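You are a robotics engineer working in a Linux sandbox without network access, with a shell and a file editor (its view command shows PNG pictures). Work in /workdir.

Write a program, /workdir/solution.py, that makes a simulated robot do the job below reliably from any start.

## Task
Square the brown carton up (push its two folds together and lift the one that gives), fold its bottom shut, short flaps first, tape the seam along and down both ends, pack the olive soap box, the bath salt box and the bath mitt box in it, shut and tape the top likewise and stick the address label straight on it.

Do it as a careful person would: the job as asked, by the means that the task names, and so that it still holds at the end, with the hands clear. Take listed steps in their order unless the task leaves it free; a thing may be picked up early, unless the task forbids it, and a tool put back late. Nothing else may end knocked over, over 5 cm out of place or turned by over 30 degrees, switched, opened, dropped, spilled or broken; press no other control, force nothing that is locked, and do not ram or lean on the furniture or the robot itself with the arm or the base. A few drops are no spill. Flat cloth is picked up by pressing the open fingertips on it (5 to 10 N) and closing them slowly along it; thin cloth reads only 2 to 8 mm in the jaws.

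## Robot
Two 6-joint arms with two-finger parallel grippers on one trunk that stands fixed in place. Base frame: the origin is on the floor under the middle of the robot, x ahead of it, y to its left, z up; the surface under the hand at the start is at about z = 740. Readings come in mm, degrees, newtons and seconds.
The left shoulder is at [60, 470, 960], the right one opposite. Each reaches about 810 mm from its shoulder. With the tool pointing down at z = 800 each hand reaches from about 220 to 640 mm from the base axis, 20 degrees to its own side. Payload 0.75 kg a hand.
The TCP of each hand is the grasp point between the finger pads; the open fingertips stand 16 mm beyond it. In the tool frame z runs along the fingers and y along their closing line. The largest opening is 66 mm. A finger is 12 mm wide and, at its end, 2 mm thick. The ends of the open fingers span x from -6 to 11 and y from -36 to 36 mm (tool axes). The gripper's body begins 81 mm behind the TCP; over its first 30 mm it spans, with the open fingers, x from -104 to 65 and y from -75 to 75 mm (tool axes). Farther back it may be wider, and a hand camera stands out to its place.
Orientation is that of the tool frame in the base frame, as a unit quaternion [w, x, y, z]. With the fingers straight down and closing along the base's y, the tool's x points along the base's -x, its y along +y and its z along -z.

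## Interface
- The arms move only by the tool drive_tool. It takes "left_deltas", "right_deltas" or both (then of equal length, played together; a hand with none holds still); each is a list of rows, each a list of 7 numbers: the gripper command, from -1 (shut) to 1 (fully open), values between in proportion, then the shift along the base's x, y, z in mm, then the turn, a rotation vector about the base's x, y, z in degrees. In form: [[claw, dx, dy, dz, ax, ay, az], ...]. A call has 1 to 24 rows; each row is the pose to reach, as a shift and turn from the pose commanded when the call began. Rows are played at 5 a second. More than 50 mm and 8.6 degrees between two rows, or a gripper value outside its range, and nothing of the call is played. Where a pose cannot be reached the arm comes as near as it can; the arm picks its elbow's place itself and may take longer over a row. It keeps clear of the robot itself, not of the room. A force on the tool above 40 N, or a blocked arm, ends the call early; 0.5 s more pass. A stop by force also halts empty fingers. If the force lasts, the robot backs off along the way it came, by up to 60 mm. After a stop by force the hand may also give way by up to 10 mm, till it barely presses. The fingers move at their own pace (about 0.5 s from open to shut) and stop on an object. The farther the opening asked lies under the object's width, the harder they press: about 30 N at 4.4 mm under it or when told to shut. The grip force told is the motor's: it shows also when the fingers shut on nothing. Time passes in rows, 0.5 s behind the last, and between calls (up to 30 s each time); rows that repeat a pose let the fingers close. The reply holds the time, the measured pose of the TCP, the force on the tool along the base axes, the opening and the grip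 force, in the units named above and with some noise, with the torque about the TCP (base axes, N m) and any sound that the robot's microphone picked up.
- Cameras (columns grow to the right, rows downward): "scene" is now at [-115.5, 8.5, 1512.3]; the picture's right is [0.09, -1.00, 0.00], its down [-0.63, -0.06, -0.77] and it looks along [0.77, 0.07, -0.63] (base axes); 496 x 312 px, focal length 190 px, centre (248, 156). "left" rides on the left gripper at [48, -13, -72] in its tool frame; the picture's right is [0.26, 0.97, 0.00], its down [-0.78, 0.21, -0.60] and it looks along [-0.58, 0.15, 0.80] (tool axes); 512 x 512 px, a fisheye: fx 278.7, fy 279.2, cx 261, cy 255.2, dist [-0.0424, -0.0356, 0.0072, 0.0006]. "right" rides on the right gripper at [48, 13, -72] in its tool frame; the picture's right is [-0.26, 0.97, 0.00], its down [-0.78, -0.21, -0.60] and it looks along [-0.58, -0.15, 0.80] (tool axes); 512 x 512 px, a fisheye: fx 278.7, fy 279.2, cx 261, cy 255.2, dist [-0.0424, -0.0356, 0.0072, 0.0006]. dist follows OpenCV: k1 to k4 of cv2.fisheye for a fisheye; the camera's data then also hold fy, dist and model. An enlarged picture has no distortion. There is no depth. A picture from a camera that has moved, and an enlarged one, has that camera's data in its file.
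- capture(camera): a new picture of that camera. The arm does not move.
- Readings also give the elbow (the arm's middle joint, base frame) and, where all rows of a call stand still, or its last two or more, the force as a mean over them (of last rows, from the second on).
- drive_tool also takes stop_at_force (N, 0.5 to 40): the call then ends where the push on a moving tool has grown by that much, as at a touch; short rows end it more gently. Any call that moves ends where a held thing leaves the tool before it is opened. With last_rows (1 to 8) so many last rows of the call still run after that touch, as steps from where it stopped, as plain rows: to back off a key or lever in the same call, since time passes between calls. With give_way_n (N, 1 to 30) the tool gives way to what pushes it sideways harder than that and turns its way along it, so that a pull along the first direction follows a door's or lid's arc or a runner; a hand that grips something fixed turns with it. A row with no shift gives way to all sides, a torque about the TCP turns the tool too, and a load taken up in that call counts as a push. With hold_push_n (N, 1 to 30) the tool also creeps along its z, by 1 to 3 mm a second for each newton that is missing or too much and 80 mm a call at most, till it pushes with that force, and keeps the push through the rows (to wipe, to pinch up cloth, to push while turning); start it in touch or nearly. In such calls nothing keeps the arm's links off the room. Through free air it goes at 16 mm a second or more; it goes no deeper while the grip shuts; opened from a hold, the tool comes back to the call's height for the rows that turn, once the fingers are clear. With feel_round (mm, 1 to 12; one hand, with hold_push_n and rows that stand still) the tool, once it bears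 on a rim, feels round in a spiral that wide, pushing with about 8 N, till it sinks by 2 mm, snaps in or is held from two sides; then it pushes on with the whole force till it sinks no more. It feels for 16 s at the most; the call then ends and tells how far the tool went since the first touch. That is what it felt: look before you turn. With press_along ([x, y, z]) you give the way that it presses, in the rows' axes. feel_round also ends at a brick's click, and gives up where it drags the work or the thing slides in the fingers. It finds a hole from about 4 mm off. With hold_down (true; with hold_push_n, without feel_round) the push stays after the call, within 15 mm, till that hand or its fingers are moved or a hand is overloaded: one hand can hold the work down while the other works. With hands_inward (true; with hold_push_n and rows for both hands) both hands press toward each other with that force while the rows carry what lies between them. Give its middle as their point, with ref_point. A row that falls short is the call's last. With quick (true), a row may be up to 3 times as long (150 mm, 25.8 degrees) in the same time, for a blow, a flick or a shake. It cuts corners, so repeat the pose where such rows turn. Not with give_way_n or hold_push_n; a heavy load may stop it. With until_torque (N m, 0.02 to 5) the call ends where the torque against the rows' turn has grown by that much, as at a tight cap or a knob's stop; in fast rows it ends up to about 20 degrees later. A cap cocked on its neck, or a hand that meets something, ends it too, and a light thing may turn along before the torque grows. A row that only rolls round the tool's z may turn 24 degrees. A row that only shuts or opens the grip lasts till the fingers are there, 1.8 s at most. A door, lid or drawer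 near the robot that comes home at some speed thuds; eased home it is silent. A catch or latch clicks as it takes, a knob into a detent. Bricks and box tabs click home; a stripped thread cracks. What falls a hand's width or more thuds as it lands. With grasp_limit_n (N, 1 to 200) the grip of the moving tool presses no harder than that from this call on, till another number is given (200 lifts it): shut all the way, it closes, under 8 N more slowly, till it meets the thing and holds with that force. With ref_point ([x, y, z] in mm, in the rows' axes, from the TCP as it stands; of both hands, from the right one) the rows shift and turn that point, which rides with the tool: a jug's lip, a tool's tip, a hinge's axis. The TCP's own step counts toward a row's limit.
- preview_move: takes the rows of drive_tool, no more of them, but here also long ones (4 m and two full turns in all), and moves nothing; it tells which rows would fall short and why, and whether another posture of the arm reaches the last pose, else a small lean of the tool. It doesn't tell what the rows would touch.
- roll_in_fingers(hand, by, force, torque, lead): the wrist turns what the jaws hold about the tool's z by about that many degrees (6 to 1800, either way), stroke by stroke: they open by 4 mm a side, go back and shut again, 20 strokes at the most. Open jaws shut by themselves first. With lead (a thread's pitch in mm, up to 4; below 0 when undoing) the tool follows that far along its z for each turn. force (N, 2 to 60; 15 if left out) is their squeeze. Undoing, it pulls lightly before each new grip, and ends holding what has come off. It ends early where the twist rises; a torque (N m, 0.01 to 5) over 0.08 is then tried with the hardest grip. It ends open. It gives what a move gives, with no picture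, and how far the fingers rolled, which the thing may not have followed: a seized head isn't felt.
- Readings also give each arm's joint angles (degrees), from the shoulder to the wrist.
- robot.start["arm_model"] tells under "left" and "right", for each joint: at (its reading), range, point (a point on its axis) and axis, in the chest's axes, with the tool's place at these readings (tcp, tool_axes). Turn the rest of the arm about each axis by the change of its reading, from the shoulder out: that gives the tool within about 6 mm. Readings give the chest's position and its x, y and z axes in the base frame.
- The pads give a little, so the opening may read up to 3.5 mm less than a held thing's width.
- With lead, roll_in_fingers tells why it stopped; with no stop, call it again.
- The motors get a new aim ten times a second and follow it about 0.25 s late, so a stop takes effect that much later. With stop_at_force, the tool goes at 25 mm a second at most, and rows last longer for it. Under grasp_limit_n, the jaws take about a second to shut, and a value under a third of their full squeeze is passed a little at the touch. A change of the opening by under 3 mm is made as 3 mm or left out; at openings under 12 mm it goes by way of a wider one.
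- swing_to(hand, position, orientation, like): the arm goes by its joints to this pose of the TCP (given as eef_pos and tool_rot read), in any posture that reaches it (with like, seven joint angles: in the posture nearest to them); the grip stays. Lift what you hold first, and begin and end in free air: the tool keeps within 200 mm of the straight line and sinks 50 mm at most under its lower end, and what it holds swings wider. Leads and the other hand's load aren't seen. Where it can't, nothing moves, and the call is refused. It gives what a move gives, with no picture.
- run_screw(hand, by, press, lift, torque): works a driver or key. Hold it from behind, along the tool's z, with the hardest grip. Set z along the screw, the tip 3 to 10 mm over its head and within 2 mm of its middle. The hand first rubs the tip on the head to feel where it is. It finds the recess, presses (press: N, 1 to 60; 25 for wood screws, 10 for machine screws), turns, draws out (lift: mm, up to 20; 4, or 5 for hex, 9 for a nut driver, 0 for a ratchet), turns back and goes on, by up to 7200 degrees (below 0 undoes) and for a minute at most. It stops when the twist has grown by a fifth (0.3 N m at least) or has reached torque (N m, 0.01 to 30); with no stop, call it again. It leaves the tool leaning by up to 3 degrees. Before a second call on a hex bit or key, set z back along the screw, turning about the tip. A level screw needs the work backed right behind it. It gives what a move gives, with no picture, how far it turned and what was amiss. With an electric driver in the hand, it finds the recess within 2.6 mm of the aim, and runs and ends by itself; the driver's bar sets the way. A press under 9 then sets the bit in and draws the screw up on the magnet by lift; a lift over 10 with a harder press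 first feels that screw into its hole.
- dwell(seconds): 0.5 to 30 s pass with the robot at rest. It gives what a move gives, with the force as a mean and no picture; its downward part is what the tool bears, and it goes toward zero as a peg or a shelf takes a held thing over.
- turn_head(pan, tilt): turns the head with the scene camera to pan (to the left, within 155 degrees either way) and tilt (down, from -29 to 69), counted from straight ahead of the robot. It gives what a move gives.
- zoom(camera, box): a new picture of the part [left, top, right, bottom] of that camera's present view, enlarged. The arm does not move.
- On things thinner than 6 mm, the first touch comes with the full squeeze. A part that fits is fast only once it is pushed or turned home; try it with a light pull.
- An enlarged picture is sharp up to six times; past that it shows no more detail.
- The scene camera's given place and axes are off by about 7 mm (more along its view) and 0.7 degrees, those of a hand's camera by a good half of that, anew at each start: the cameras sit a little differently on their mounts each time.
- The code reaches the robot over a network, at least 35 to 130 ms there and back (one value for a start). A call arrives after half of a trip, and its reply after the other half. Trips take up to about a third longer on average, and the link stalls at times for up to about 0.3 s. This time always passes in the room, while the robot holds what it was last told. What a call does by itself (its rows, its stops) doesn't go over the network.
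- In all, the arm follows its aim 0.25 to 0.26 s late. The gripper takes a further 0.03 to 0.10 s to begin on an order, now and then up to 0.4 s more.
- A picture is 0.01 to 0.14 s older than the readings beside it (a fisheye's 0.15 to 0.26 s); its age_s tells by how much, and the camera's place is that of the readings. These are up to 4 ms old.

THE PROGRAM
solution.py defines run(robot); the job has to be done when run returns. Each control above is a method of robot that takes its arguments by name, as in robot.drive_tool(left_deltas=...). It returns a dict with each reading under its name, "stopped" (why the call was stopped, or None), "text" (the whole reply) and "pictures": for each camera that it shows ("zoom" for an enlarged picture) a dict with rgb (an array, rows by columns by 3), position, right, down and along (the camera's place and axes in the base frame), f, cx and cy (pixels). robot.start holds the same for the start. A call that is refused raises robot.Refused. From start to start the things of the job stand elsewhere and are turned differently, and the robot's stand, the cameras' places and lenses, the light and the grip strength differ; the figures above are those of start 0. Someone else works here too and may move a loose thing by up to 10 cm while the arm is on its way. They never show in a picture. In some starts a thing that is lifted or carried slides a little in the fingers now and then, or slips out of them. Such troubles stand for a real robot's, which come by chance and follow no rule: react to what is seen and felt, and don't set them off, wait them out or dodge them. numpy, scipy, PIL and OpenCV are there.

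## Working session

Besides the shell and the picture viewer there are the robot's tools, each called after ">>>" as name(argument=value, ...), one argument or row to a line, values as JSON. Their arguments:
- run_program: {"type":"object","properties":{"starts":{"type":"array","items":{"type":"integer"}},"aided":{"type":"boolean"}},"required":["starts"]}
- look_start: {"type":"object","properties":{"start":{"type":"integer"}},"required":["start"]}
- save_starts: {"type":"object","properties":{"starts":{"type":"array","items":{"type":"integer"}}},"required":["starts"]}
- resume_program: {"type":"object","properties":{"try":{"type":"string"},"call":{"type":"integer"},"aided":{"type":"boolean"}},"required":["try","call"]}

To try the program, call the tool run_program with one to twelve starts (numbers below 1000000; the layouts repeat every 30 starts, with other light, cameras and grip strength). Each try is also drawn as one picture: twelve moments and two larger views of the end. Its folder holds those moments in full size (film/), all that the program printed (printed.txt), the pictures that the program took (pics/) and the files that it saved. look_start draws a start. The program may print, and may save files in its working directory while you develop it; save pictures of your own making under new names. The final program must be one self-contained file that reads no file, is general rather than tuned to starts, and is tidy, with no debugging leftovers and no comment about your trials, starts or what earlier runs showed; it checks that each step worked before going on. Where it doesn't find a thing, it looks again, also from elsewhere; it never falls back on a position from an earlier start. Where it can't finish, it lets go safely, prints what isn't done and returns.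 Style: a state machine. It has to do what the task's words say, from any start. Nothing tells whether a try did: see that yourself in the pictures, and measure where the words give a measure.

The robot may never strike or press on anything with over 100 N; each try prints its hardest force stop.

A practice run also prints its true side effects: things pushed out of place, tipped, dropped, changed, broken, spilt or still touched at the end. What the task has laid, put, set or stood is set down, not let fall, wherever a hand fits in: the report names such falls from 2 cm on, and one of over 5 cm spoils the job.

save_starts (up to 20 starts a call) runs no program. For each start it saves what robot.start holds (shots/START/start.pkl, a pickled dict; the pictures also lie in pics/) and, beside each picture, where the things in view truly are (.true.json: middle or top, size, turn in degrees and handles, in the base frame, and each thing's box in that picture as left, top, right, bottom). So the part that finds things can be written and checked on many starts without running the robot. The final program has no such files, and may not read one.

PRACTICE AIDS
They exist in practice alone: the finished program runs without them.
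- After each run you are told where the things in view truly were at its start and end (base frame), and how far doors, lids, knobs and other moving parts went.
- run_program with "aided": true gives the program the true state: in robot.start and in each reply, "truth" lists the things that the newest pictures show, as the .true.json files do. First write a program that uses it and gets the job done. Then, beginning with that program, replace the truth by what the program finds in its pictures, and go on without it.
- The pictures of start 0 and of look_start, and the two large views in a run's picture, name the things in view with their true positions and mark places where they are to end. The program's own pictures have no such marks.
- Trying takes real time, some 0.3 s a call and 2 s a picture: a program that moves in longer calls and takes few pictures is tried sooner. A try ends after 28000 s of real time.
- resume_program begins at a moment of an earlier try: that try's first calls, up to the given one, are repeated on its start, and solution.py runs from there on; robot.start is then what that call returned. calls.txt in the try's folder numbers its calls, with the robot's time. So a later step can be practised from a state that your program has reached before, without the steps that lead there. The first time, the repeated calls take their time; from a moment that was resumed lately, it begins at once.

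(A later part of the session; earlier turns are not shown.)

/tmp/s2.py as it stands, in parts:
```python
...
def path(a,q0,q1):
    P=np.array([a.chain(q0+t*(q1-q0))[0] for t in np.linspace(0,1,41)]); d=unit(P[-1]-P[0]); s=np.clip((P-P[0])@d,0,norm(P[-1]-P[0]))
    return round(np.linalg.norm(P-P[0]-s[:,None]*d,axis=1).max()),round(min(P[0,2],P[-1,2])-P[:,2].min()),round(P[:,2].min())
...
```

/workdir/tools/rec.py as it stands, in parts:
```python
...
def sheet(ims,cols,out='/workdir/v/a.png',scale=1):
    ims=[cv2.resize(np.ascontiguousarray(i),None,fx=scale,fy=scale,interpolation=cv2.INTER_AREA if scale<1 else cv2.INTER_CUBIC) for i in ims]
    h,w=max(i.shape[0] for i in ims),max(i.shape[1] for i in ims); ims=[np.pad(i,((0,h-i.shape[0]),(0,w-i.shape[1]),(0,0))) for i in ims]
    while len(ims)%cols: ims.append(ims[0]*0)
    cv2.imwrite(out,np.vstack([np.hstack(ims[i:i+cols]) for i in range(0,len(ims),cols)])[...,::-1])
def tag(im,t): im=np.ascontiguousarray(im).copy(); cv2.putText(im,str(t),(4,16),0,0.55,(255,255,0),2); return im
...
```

View /workdir/v/a.png

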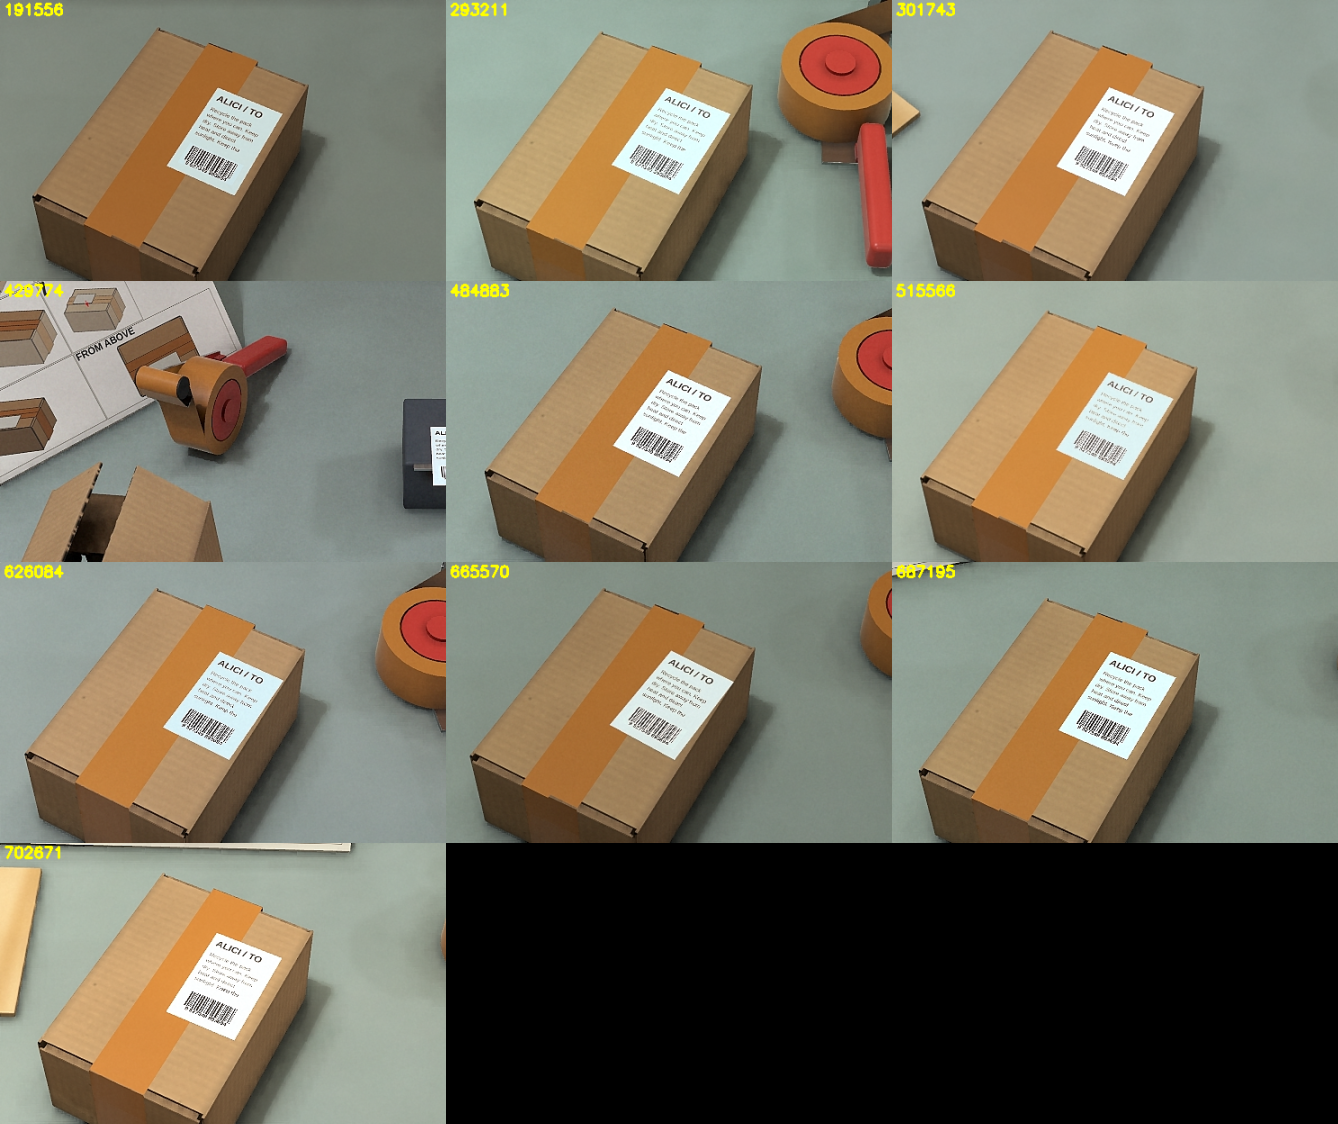

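View /workdir/runs/114_start429774/film.png

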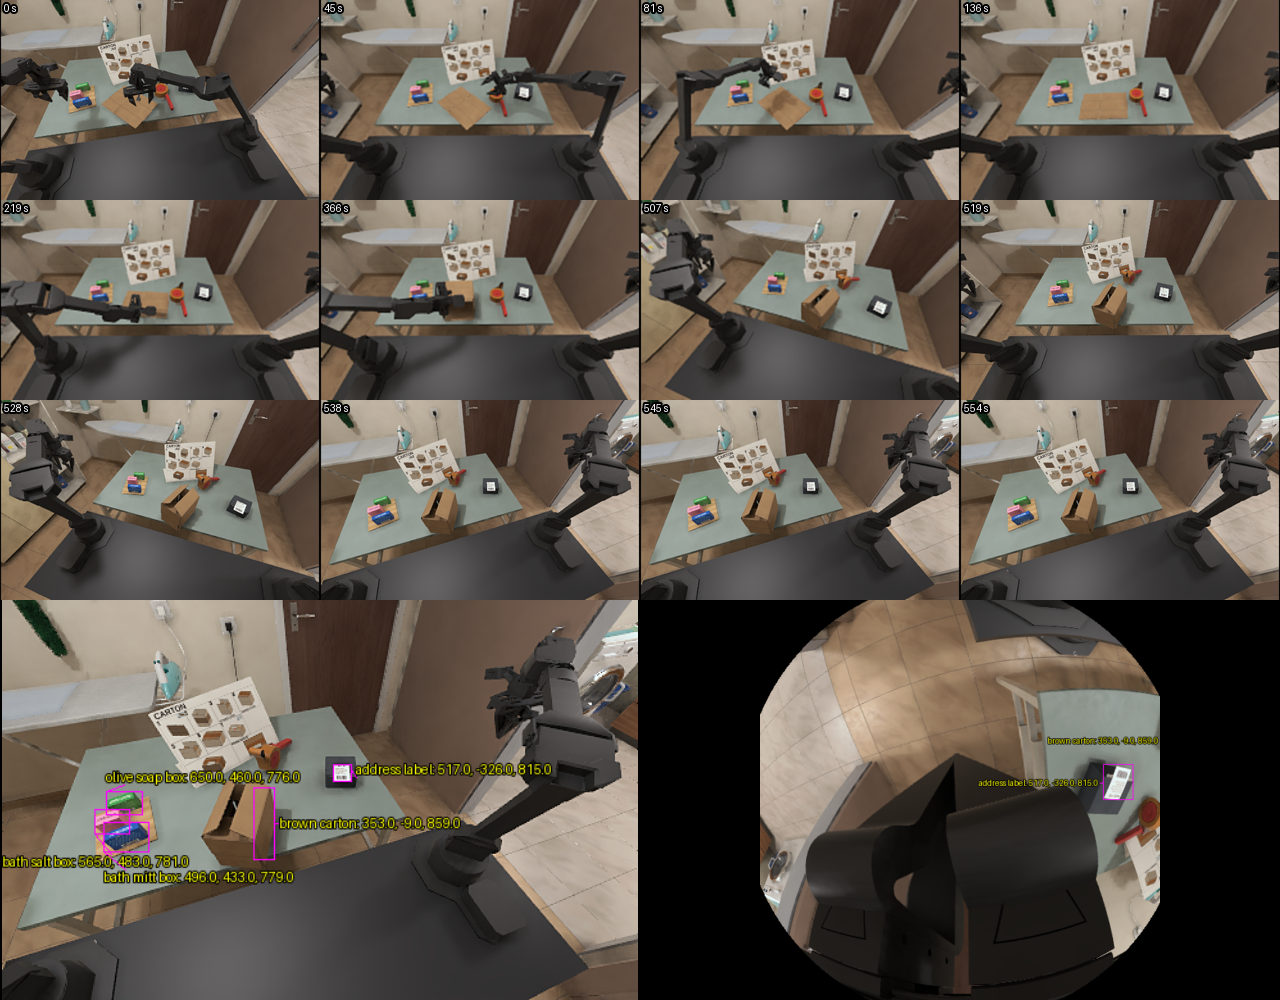

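```bash
cd /workdir && d=runs/114_start429774; ls $d/pics | grep png | sed -n '1,200p' | tr '\n' ' ' | cut -c1-2500; echo; sed -n 262,325p $d/calls.txt | tr '\n' ';'; echo; grep -n "def take_gun" -A175 solution.py
```

```text
000_left.png 000_right.png 000_scene.png 005_scene.png 007_zoom.png 009_zoom.png 012_zoom.png 014_zoom.png 016_zoom.png 018_zoom.png 021_zoom.png 024_zoom.png 026_zoom.png 029_zoom.png 033_zoom.png 035_zoom.png 037_zoom.png 040_zoom.png 042_zoom.png 044_zoom.png 047_zoom.png 049_zoom.png 052_zoom.png 055_zoom.png 058_zoom.png 060_zoom.png 061_zoom.png 062_zoom.png 063_zoom.png 064_zoom.png 065_zoom.png 066_zoom.png 067_zoom.png 068_zoom.png 069_zoom.png 073_zoom.png 083_zoom.png 095_zoom.png 098_zoom.png 108_zoom.png 120_zoom.png 121_zoom.png 124_zoom.png 149_zoom.png 150_zoom.png 154_zoom.png 172_zoom.png 176_zoom.png 206_zoom.png 209_zoom.png 219_zoom.png 223_zoom.png 243_zoom.png 247_zoom.png 257_zoom.png 260_zoom.png 264_zoom.png 268_zoom.png 274_zoom.png 284_zoom.png 297_zoom.png 298_zoom.png 299_zoom.png 303_zoom.png 310_zoom.png 313_zoom.png 315_zoom.png 322_zoom.png 323_zoom.png 324_zoom.png 325_zoom.png 328_scene.png 329_zoom.png 330_zoom.png 332_scene.png 333_zoom.png 334_zoom.png 337_scene.png 338_zoom.png 339_zoom.png 340_zoom.png 341_zoom.png 343_scene.png 344_zoom.png 345_zoom.png 347_scene.png 348_zoom.png 349_zoom.png 352_scene.png 353_zoom.png 354_zoom.png 355_zoom.png 356_zoom.png 358_scene.png 359_zoom.png 360_zoom.png 362_scene.png 363_zoom.png 364_zoom.png 367_scene.png 368_zoom.png 369_zoom.png 370_zoom.png 371_zoom.png 373_scene.png 374_zoom.png 375_zoom.png 377_scene.png 378_zoom.png 379_zoom.png 382_scene.png 383_zoom.png 384_zoom.png 385_zoom.png 386_zoom.png 388_scene.png 389_zoom.png 391_scene.png 392_zoom.png 393_zoom.png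 396_scene.png 397_zoom.png 398_zoom.png 399_zoom.png 400_zoom.png 402_scene.png 403_zoom.png 404_zoom.png 406_scene.png 407_zoom.png 408_zoom.png 411_scene.png 412_zoom.png 413_zoom.png 414_zoom.png 415_zoom.png 417_scene.png 418_zoom.png 419_zoom.png 421_scene.png 422_zoom.png 423_zoom.png 

262 469.9 s zoom;263 471.8 s drive_tool;264 473.6 s drive_tool;265 479.1 s drive_tool;266 481.2 s drive_tool;267 483.8 s drive_tool;268 483.9 s zoom;269 486.9 s swing_to;270 488.1 s drive_tool;271 488.2 s zoom;272 491.2 s drive_tool;273 491.3 s zoom;274 493.9 s drive_tool;275 494.7 s drive_tool;276 497.1 s drive_tool;277 499.1 s drive_tool;278 502.0 s swing_to;279 504.3 s swing_to;280 504.4 s zoom;281 505.0 s zoom;282 505.2 s zoom;283 505.3 s zoom;284 506.8 s turn_head;285 506.9 s capture;286 507.0 s zoom;287 507.1 s zoom;288 508.7 s turn_head;289 508.8 s capture;290 508.9 s zoom;291 509.1 s zoom;292 510.0 s drive_tool;293 511.3 s turn_head;294 511.4 s capture;295 511.5 s zoom;296 512.0 s zoom;297 512.3 s zoom;298 512.5 s zoom;299 513.9 s turn_head;300 514.0 s capture;301 514.1 s zoom;302 514.2 s zoom;303 515.9 s turn_head;304 516.0 s capture;305 516.1 s zoom;306 516.2 s zoom;307 517.2 s drive_tool;308 518.5 s turn_head;309 518.6 s capture;310 518.7 s zoom;311 519.2 s zoom;312 519.5 s zoom;313 519.6 s zoom;314 521.0 s turn_head;315 521.1 s capture;316 521.2 s zoom;317 521.4 s zoom;318 523.1 s turn_head;319 523.2 s capture;320 523.3 s zoom;321 523.5 s zoom;322 524.4 s drive_tool;323 525.7 s turn_head;324 525.8 s capture;325 525.9 s zoom;
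1997:    def take_gun(self):
1998-        rig, right = self.rig, self.right
1999-        self.tick(f"fold the {END_NAMES[self.end]} shut")
2000-        self.review = "review_taping"
2001-        self.gun = gun = self.eye.gun()
2002-        self.roller_trim = np.zeros(3)
2003-        grasp = tip_at(gun.origin + gun.axes @ GUN_GRASP, gun.axes @ tool(0, GUN_TILT, 180), grip=jaws(50))
2004-        self.arrive(right, replace(grasp, pos=grasp.pos - 55 * grasp.rot[:, 2]), 70)
2005-        rig.settle(right, tolerance=1.5)
2006-        if self.eye.has_moved(gun):
2007-            raise Trouble("the tape gun is not where it was")
2008-        rig.go(right, grasp, step=10)
2009-        rig.grip(right, SHUT)
2010-        if not 16 < right.width < 26:
2011-            raise Trouble("the tape gun's handle is not between the fingers")
2012-        self.held = "gun", [right]
2013-        gun.hand_pos, gun.hand_rot = gun.axes.T @ (right.pos - gun.origin), gun.axes.T @ right.rot
2014-        rig.go(right, *self.tipping()[1:], step=14, swivel=5)
2015-        rig.go(right, gun.tipped(ON_NOSE, 25), self.gun_lifted(), step=20)
2016-        rig.go(right, self.gun_ready())
2017-        self.follow_gun()
2018-        if abs(self.gun.pivot) > MOST_PIVOT + max(self.attempt - 3, 0) or self.gun.hand_pos[2] - gun.hand_pos[2] > 13:
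2019-            raise Trouble("the tape gun has slipped in the jaws")
2020-        return "hold_flaps"
2021-
2022-    def tipping(self):
2023-        """Aims from the lying gun to the one on its nose. Beside the carton, the hand rises before it swings aside."""
2024-        gun = self.gun
2025-        routes = ([gun.slipped(gun.pivot * (angle / ON_NOSE - 1)).tipped(angle, delay=delay) for angle in np.linspace(0, ON_NOSE, 13)]
2026-                  for delay in (0, 7, 14, 20))
2027-        return max(routes, key=lambda route: (self.right.least_bend(route) > 0, min(*map(self.carton.gap, route), 25)))
2028-
2029-    def follow_gun(self):
2030-        """See how the gun sits in the jaws, and reckon with that from now on; returns how far off the roller was."""
2031-        before, self.gun = self.gun, self.eye.held_gun(self.gun, self.right)
2032-        return norm(before.roller(self.right) - self.gun.roller(self.right))
2033-
2034-    def clear_gun(self):
2035-        """Lift the gun off the carton, wherever it is there, and bring it back before the first end."""
2036-        rig, right = self.rig, self.right
2037-        top, run, _ = self.seam
2038-        along = (self.gun.roller(right) - top) @ run + SEAM / 2
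2039-        self.roller_trim = np.zeros(3)
2040-        if along > SEAM - 20:
2041-            rig.go(right, self.roller_at(SEAM + 60, 0, 30), self.roller_at(SEAM + 60, 60, 0), step=10)
2042-        if along > -5:
2043-            rig.go(right, self.roller_at(min(along, SEAM - 60), 60, -20), step=12)
2044-        if along > -45:
2045-            rig.go(right, self.gun_ready(), step=20)
2046-
2047-    def gun_lifted(self):
2048-        aim = self.gun.tipped(ON_NOSE, 110)
2049-        homeward = unit((self.right.shoulder - aim.pos) * (1, 1, 0))
2050-        return choose(self.right, ([replace(aim, pos=aim.pos + inward * homeward)] for inward in (0, 15, 30, 45)), easy=64)[0]
2051-
2052-    def hold_flaps(self):
2053-        """The left hand presses both long flaps flat, with a finger on each."""
2054-        rig, left = self.rig, self.left
2055-        top, run, across = self.seam
2056-        spot = top + 45 * run + 2 * across
2057-        above, flat = choose(left, ([tip_at(spot + 75 * EZ, rot, grip=OPEN), tip_at(spot + 2 * EZ, rot, -12 * EZ)]
2058-                                    for lean in (30, 24, 36) for roll in (0, 180)
2059-                                    for rot in [rolled(tool_leaning(-run, lean, closing=across), roll)]))
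2060-        self.arrive(left, above, 50)
2061-        rig.settle(left, tolerance=2)
2062-        self.confirm_carton()
2063-        rig.go(left, flat, step=9, pause=2)
2064-        self.carton = self.eye.glimpse(self.carton.with_flaps(dict.fromkeys(self.long_flaps, 90.0)))
2065-        return "tape_first_end"
2066-
2067-    def roller_at(self, along, height, lean, onward=0.0, down=0.0):
2068-        """Aim with the roller's axle along the seam from its first end and above it, pushing onward and down.
2069-
2070-        A turn of the gun in the jaws is made good as far as the arm's reach allows.
2071-        """
2072-        top, run, _ = self.seam
2073-        roller = top + (along - SEAM / 2) * run + height * EZ + self.roller_trim
2074-        aims = [self.gun.hanging(roller, run, lean, onward * run - down * EZ, share * self.gun.pivot) for share in (0, 0.15, 0.3, 0.45)]
2075-        return max(aims, key=lambda aim: min(self.right.bend(aim), EASY_BEND))
2076-
2077-    @property
2078-    def prying(self):
2079-        return max(self.right.width - HANDLE, 0)
2080-
2081-    @property
2082-    def roller_lag(self):
2083-        return self.gun.roller(self.right.aim) - self.gun.roller(self.right)
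2084-
2085-    def gun_ready(self):
2086-        ready = self.roller_at(-60, 25, 5)
2087-        return replace(ready, pos=ready.pos - 30 * self.seam[2])
2088-
2089-    def stick_on_first_wall(self):
2090-        """Roll a short way up the wall, harder each time, till tape is heard to come off; returns that push."""
2091-        rig, right, at = self.rig, self.right, self.roller_at
2092-        wall, low, high = -ROLLER_RADIUS, -TAPE_END, -24
2093-        for push in (6, 8, 10):
2094-            rig.go(right, at(wall, low, 3), at(wall, low, 3, push), step=5, pause=2)
2095-            rips = rig.heard["rip"]
2096-            rig.go(right, at(wall, high, 3, push), step=3)
2097-            if rig.heard["rip"] > rips:
2098-                return push
2099-            rig.go(right, at(wall - 18, high, 3), at(wall - 18, low, 3), step=10)
2100-        raise Trouble("the tape does not stick")
2101-
2102-    def tape_first_end(self):
2103-        """Press the tape on the end wall, roll it up the wall and lead it over the edge; anew, if it is heard to snap there."""
2104-        rig, right, at = self.rig, self.right, self.roller_at
2105-        wall, above = -ROLLER_RADIUS, ROLLER_RADIUS + 13
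2106-        self.roller_trim = -WALL_DRIFT * self.seam[2]
2107-        rig.go(right, at(wall - 30, -TAPE_END, 3), step=12)
2108-        rig.settle(right, tolerance=2)
2109-        push = self.stick_on_first_wall()
2110-        snaps = rig.heard["snap"]
2111-        rig.go(right, at(wall, -3, 3, push), step=3)
2112-        landing = 16 + 4 * min(self.attempt, 3)
2113-        rig.go(right, at(wall, 7, 3, 2), at(wall + 2, above, 0), at(landing, above, -3), step=5, pause=1)
2114-        self.follow_gun()
2115-        if (self.roller_lag - self.roller_trim) @ self.seam[1] > 10:
2116-            rig.go(right, at(landing - 10, above + 8, -3), step=5, pause=1)
2117-        for _ in range(2):
2118-            for _ in range(2):
2119-                rig.go(right, at(landing, above, -3), step=5, pause=1)
2120-                miss = self.roller_lag - self.roller_trim
2121-                if norm(miss) < 4:
2122-                    break
2123-                self.roller_trim = np.clip(self.roller_trim + miss, -15, 15)
2124-            rig.go(right, at(landing, ROLLER_RADIUS, -3), at(landing, ROLLER_RADIUS, -3, 1.5, TAPE_PRESS), step=4.5, pause=2)
2125-            if self.follow_gun() < 10:
2126-                break
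2127-        sunk = self.roller_lag[2] - self.roller_trim[2]
2128-        if sunk > 12:
2129-            rig.go(right, at(wall - 30, 0, 0), step=10)
2130-            raise Trouble("the roller has not come onto the flaps")
2131-        if rig.heard["snap"] > snaps:
2132-            self.clear_gun()
2133-            self.follow_gun()
2134-            return "tape_first_end"
2135-        self.roller_trim[2] = np.clip(-sunk, -8, 8)
2136-        rig.go(right, at(85, ROLLER_RADIUS, -8, 1, TAPE_PRESS), step=4.5)
2137-        return "tape_seam"
2138-
2139-    def tape_seam(self):
2140-        """The left hand makes way and the roller runs on. Under both loads the upturned carton would sway on its flaps."""
2141-        rig, left, right, at = self.rig, self.left, self.right, self.roller_at
2142-        top, run, across = self.seam
2143-        rig.relax(left)
2144-        rig.shift(left, 20 * EZ - 50 * left.aim.rot[:, 2], step=10)
2145-        spot = top + 48 * across - 5 * run
2146-        above, flat = choose(left, ([tip_at(spot + 25 * EZ, rot, grip=OPEN), tip_at(spot + 3 * EZ, rot, -12 * EZ)]
2147-                                    for lean in (60, 55, 50) for sideways in (0, 10, 20)
2148-                                    for rot in [rolled(tool_leaning(-across, lean, sideways), 90)]))
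2149-        rig.go(left, Aim(left.aim.pos + 60 * across + 20 * run), replace(above, pos=above.pos + 40 * across), above)
2150-        rig.settle(left, tolerance=2)
2151-        for along in np.arange(SEAM - 50, SEAM + 5, 6):
2152-            rig.go(right, at(along, ROLLER_RADIUS, -8, 1, TAPE_PRESS), step=4, pause=1)
2153-            if along - (self.roller_lag - self.roller_trim) @ run + PRY_RUN * self.prying > SEAM - 24:
2154-                break
2155-        rig.go(left, replace(flat, load=NO_LOAD), step=6)
2156-        rig.move({left: flat, right: at(SEAM - 18, ROLLER_RADIUS + 2, -8)}, pause=2)
2157-        self.roller_trim = -WALL_DRIFT * across
2158-        self.follow_gun()
2159-        self.carton = self.eye.glimpse(self.carton)
2160-        return "tape_last_end"
2161-
2162-    def tape_last_end(self):
2163-        """Lead the tape over the edge, push harder till it is heard to stick, and roll it down the end wall."""
2164-        rig, right, at = self.rig, self.right, self.roller_at
2165-        wall = SEAM + ROLLER_RADIUS + 6
2166-        leans = (74, 70, 67, 64, 61, 58)[2 * (self.end == TOP):]
2167-        lean = max(leans, key=lambda lean: min(right.least_bend([at(wall + 10, 2, lean), at(wall, -14, lean, -7)]), 58))
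2168-
2169-        def pushing(height, push):
2170-            """The hand rolls back by as much as the gun has given way in the jaws."""
2171-            aim = at(wall, height, lean, -push)
2172-            return replace(aim, rot=rolled(aim.rot, -np.interp(self.prying, *PRY_TURN)))
```

```bash
cd /workdir && python3 - <<'E'
import sys; sys.path.insert(0,'tools')
from rec import *
d='runs/114_start429774/pics/'
sheet([tag(cv2.imread(d+f'{n}_zoom.png')[...,::-1],str(n)) for n in (303,310,313,315,322,323)],3,scale=0.9)
E
grep -n "def recover" -B2 -A75 solution.py; grep -n "def gun(self" -A22 solution.py
```

```text
1452-        rig.grip(left, jaws(left.width + 16), grasp_limit_n=200)
1453-
1454:    def recover(self):
1455-        self.let_go()
1456-        return self.review
1457-
1458-    def give_up(self):
1459-        print("Not done: " + ", ".join(self.doubtful + self.to_do))
1460-        self.let_go()
1461-
1462-    def lying_guesses(self):
1463-        lying = replace(self.carton, origin=(TABLE + CARD) * EZ, axes=turn(EZ, -90))
1464-        return [replace(lying, shear=shear).moved(self.carton.middle, 0) for shear in (2, 38, 90)]
1465-
1466-    def review_squaring(self):
1467-        """Go on from how the carton lies or stands."""
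1468-        standing = replace(self.carton, shear=90).standing(self.carton.middle, WORK_HEADING, bottom_up=True)
1469-        self.carton = self.eye.likeliest([*self.lying_guesses(), standing])
1470-        self.carton = self.eye.carton(self.carton, BACK_BOTTOM)
1471-        if self.carton.shear < 10:
1472-            return "slide_flat"
1473-        if not self.carton.lying:
1474-            return "place_carton"
1475-        if self.carton.flaps[BACK_BOTTOM] > -LEAST_RAISE:
1476-            return "raise_flap_again"
1477-        return "stand_up" if self.carton.shear > LEAST_SQUARE else "make_room"
1478-
1479-    def review_flaps(self):
1480-        """Go on from how far the flaps are folded."""
1481-        near, far = (self.flap_toward(side * self.seam[2]) for side in (-1, 1))
1482-        raised = -40.0 * (far == BACK_BOTTOM)
1483-        guesses = [self.carton.with_flaps({**dict.fromkeys(self.short_flaps, short), near: near_angle, far: far_angle})
1484-                   for short, near_angle, far_angle in ((0, 0, raised), (65, 0, raised), (87, 50, raised), (87, 50, 50), (90, 90, 90))]
1485-        self.carton = self.eye.likeliest(guesses + self.lying_guesses() * (self.end == BOTTOM), near, far)
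1486-        if self.carton.lying:
1487-            self.review = "review_squaring"
1488-            return self.review
1489-        if self.carton.flaps[far] > LEAST_FOLD:
1490-            return "take_gun"
1491-        if self.carton.flaps[near] > LEAST_FOLD:
1492-            return "fold_near_flap"
1493-        self.carton = self.eye.carton(self.carton, *self.short_flaps)
1494-        return "place_carton"
1495-
1496-    def review_taping(self):
1497-        """Go on from where the carton stands, be its flaps down or sprung up."""
1498-        self.carton = self.eye.likeliest([self.carton.with_flaps(dict.fromkeys(self.long_flaps, angle)) for angle in (50.0, 90.0)])
1499-        return "take_gun"
1500-
1501-    def review_turn(self):
1502-        """Go on from which end of the carton is up."""
1503-        spot, direction = self.carton.middle, bearing(self.seam[1])
1504-        self.carton = self.eye.likeliest([self.carton.standing(spot, direction, bottom_up) for bottom_up in (True, False)])
1505-        self.end = TOP if self.carton.axes[2, 1] > 0 else BOTTOM
1506-        return "place_carton" if self.end == TOP else "turn_over"
1507-
1508-    def review_packing(self):
1509-        """Go on from which boxes are in the carton."""
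1510-        self.carton = self.eye.likeliest([self.carton])
1511-        for kind in self.boxes_left:
1512-            if self.eye.shows_inside(self.carton, kind):
1513-                self.tick(f"pack the {kind.name}")
1514-        return "place_carton"
1515-
1516-    # ------------------------------------------------------------ moves that several states use
1517-
1518-    def park(self, *arms):
1519-        for arm in arms:
1520-            if not is_parked(arm):
1521-                self.rig.swing(arm, Aim(PARKED[arm.side], tool(0, 0), load=NO_LOAD))
1522-
1523-    def hover(self, arm, aim, height=110.0):
1524-        """Swing in above aim, as high as the arm reaches."""
1525-        options = [replace(aim, pos=aim.pos + EZ * height * share) for share in (1, 0.8, 0.6, 0.4, 0.2)]
1526-        self.rig.swing(arm, max(options, key=lambda above: min(arm.least_bend([above, aim]), EASY_BEND)))
1527-
1528-    def arrive(self, arm, aim, height=110.0):
1529-        self.hover(arm, aim, height)
1292:    def gun(self):
1293-        return self.find("tape gun", "red", region((230, 720), (-560, 20), GUN_LYING_Z), 270, fit_gun, 0.55)
1294-
1295-    def box(self, kind, sizes):
1296-        return self.find(kind.name, kind.colour, region((200, 780), (40, 700), TABLE + 45), 190,
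1297-                         lambda picture, spot: fit_box(picture, kind, sizes, spot), 0.3)
1298-
1299-    def label(self):
1300-        return self.find("label", "white", region((250, 600), (-700, -250), FEEDER_Z), 180, fit_label, 0.8)
1301-
1302-    def stuck_label(self, place):
1303-        return self.find("label", "white", outline(place.middle, 0, (260, 260)), 180, fit_label, 0.8)
1304-
1305-    def lane(self, pin):
1306-        """The table's front edge, the foot of the leaflet that stands behind the work, and what lies on either side."""
1307-        picture = self.overview()
1308-        xs, ys = np.arange(204, 800, 2), np.arange(-450, 450, 6)
1309-        table = picture.values(picture.colours["table"] * (picture.light > -0.35), grid(xs, ys)) > 0.5
1310-        self.front = np.percentile(xs[cv2.erode(np.uint8(table), np.ones((1, 5)), anchor=(0, 0)).argmax(axis=1)], 30)
1311-        white = np.uint8(picture.values(picture.colours["white"], grid(xs, ys)) > 0.5) * (np.abs(ys - 70) < 200)[:, None]
1312-        board = cv2.morphologyEx(white, cv2.MORPH_OPEN, np.ones((5, 5))).any(axis=0) & (xs > 500)
1313-        return Lane(self.front, xs[board][0] if board.any() else xs[-1], pin, self.gun(), [self.box(kind, [kind.size]) for kind in BOXES])
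1314-
```

View /workdir/v/a.png

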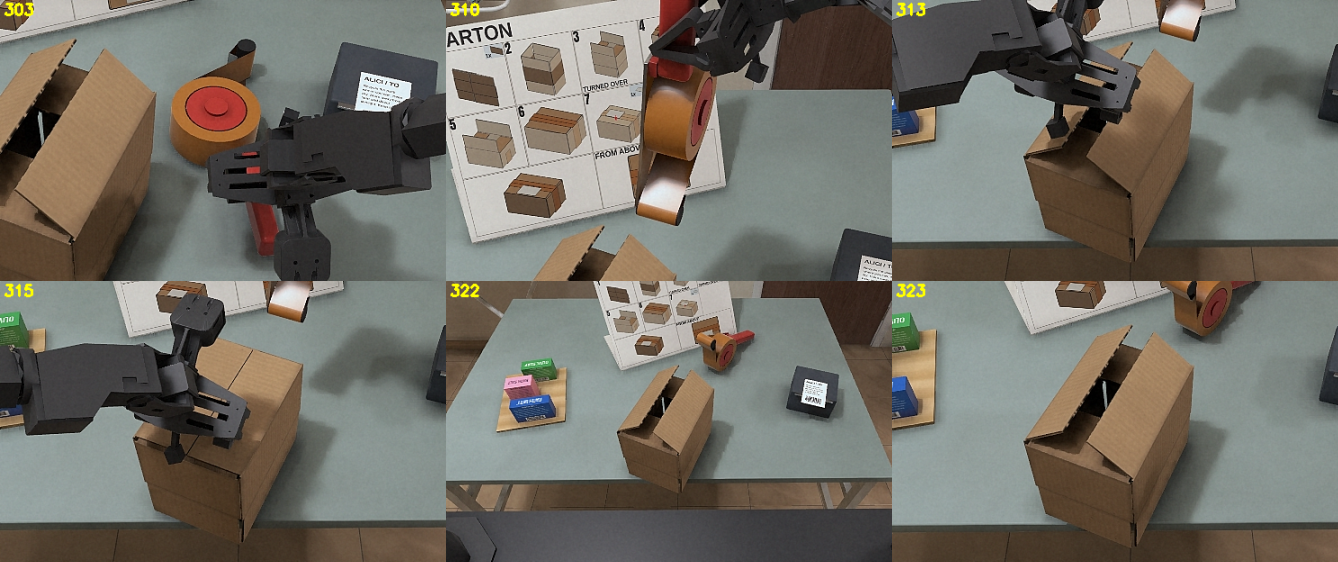

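```bash
cd /workdir; cmp solution.py v/solution_113.py && echo same
```

```text
same
```

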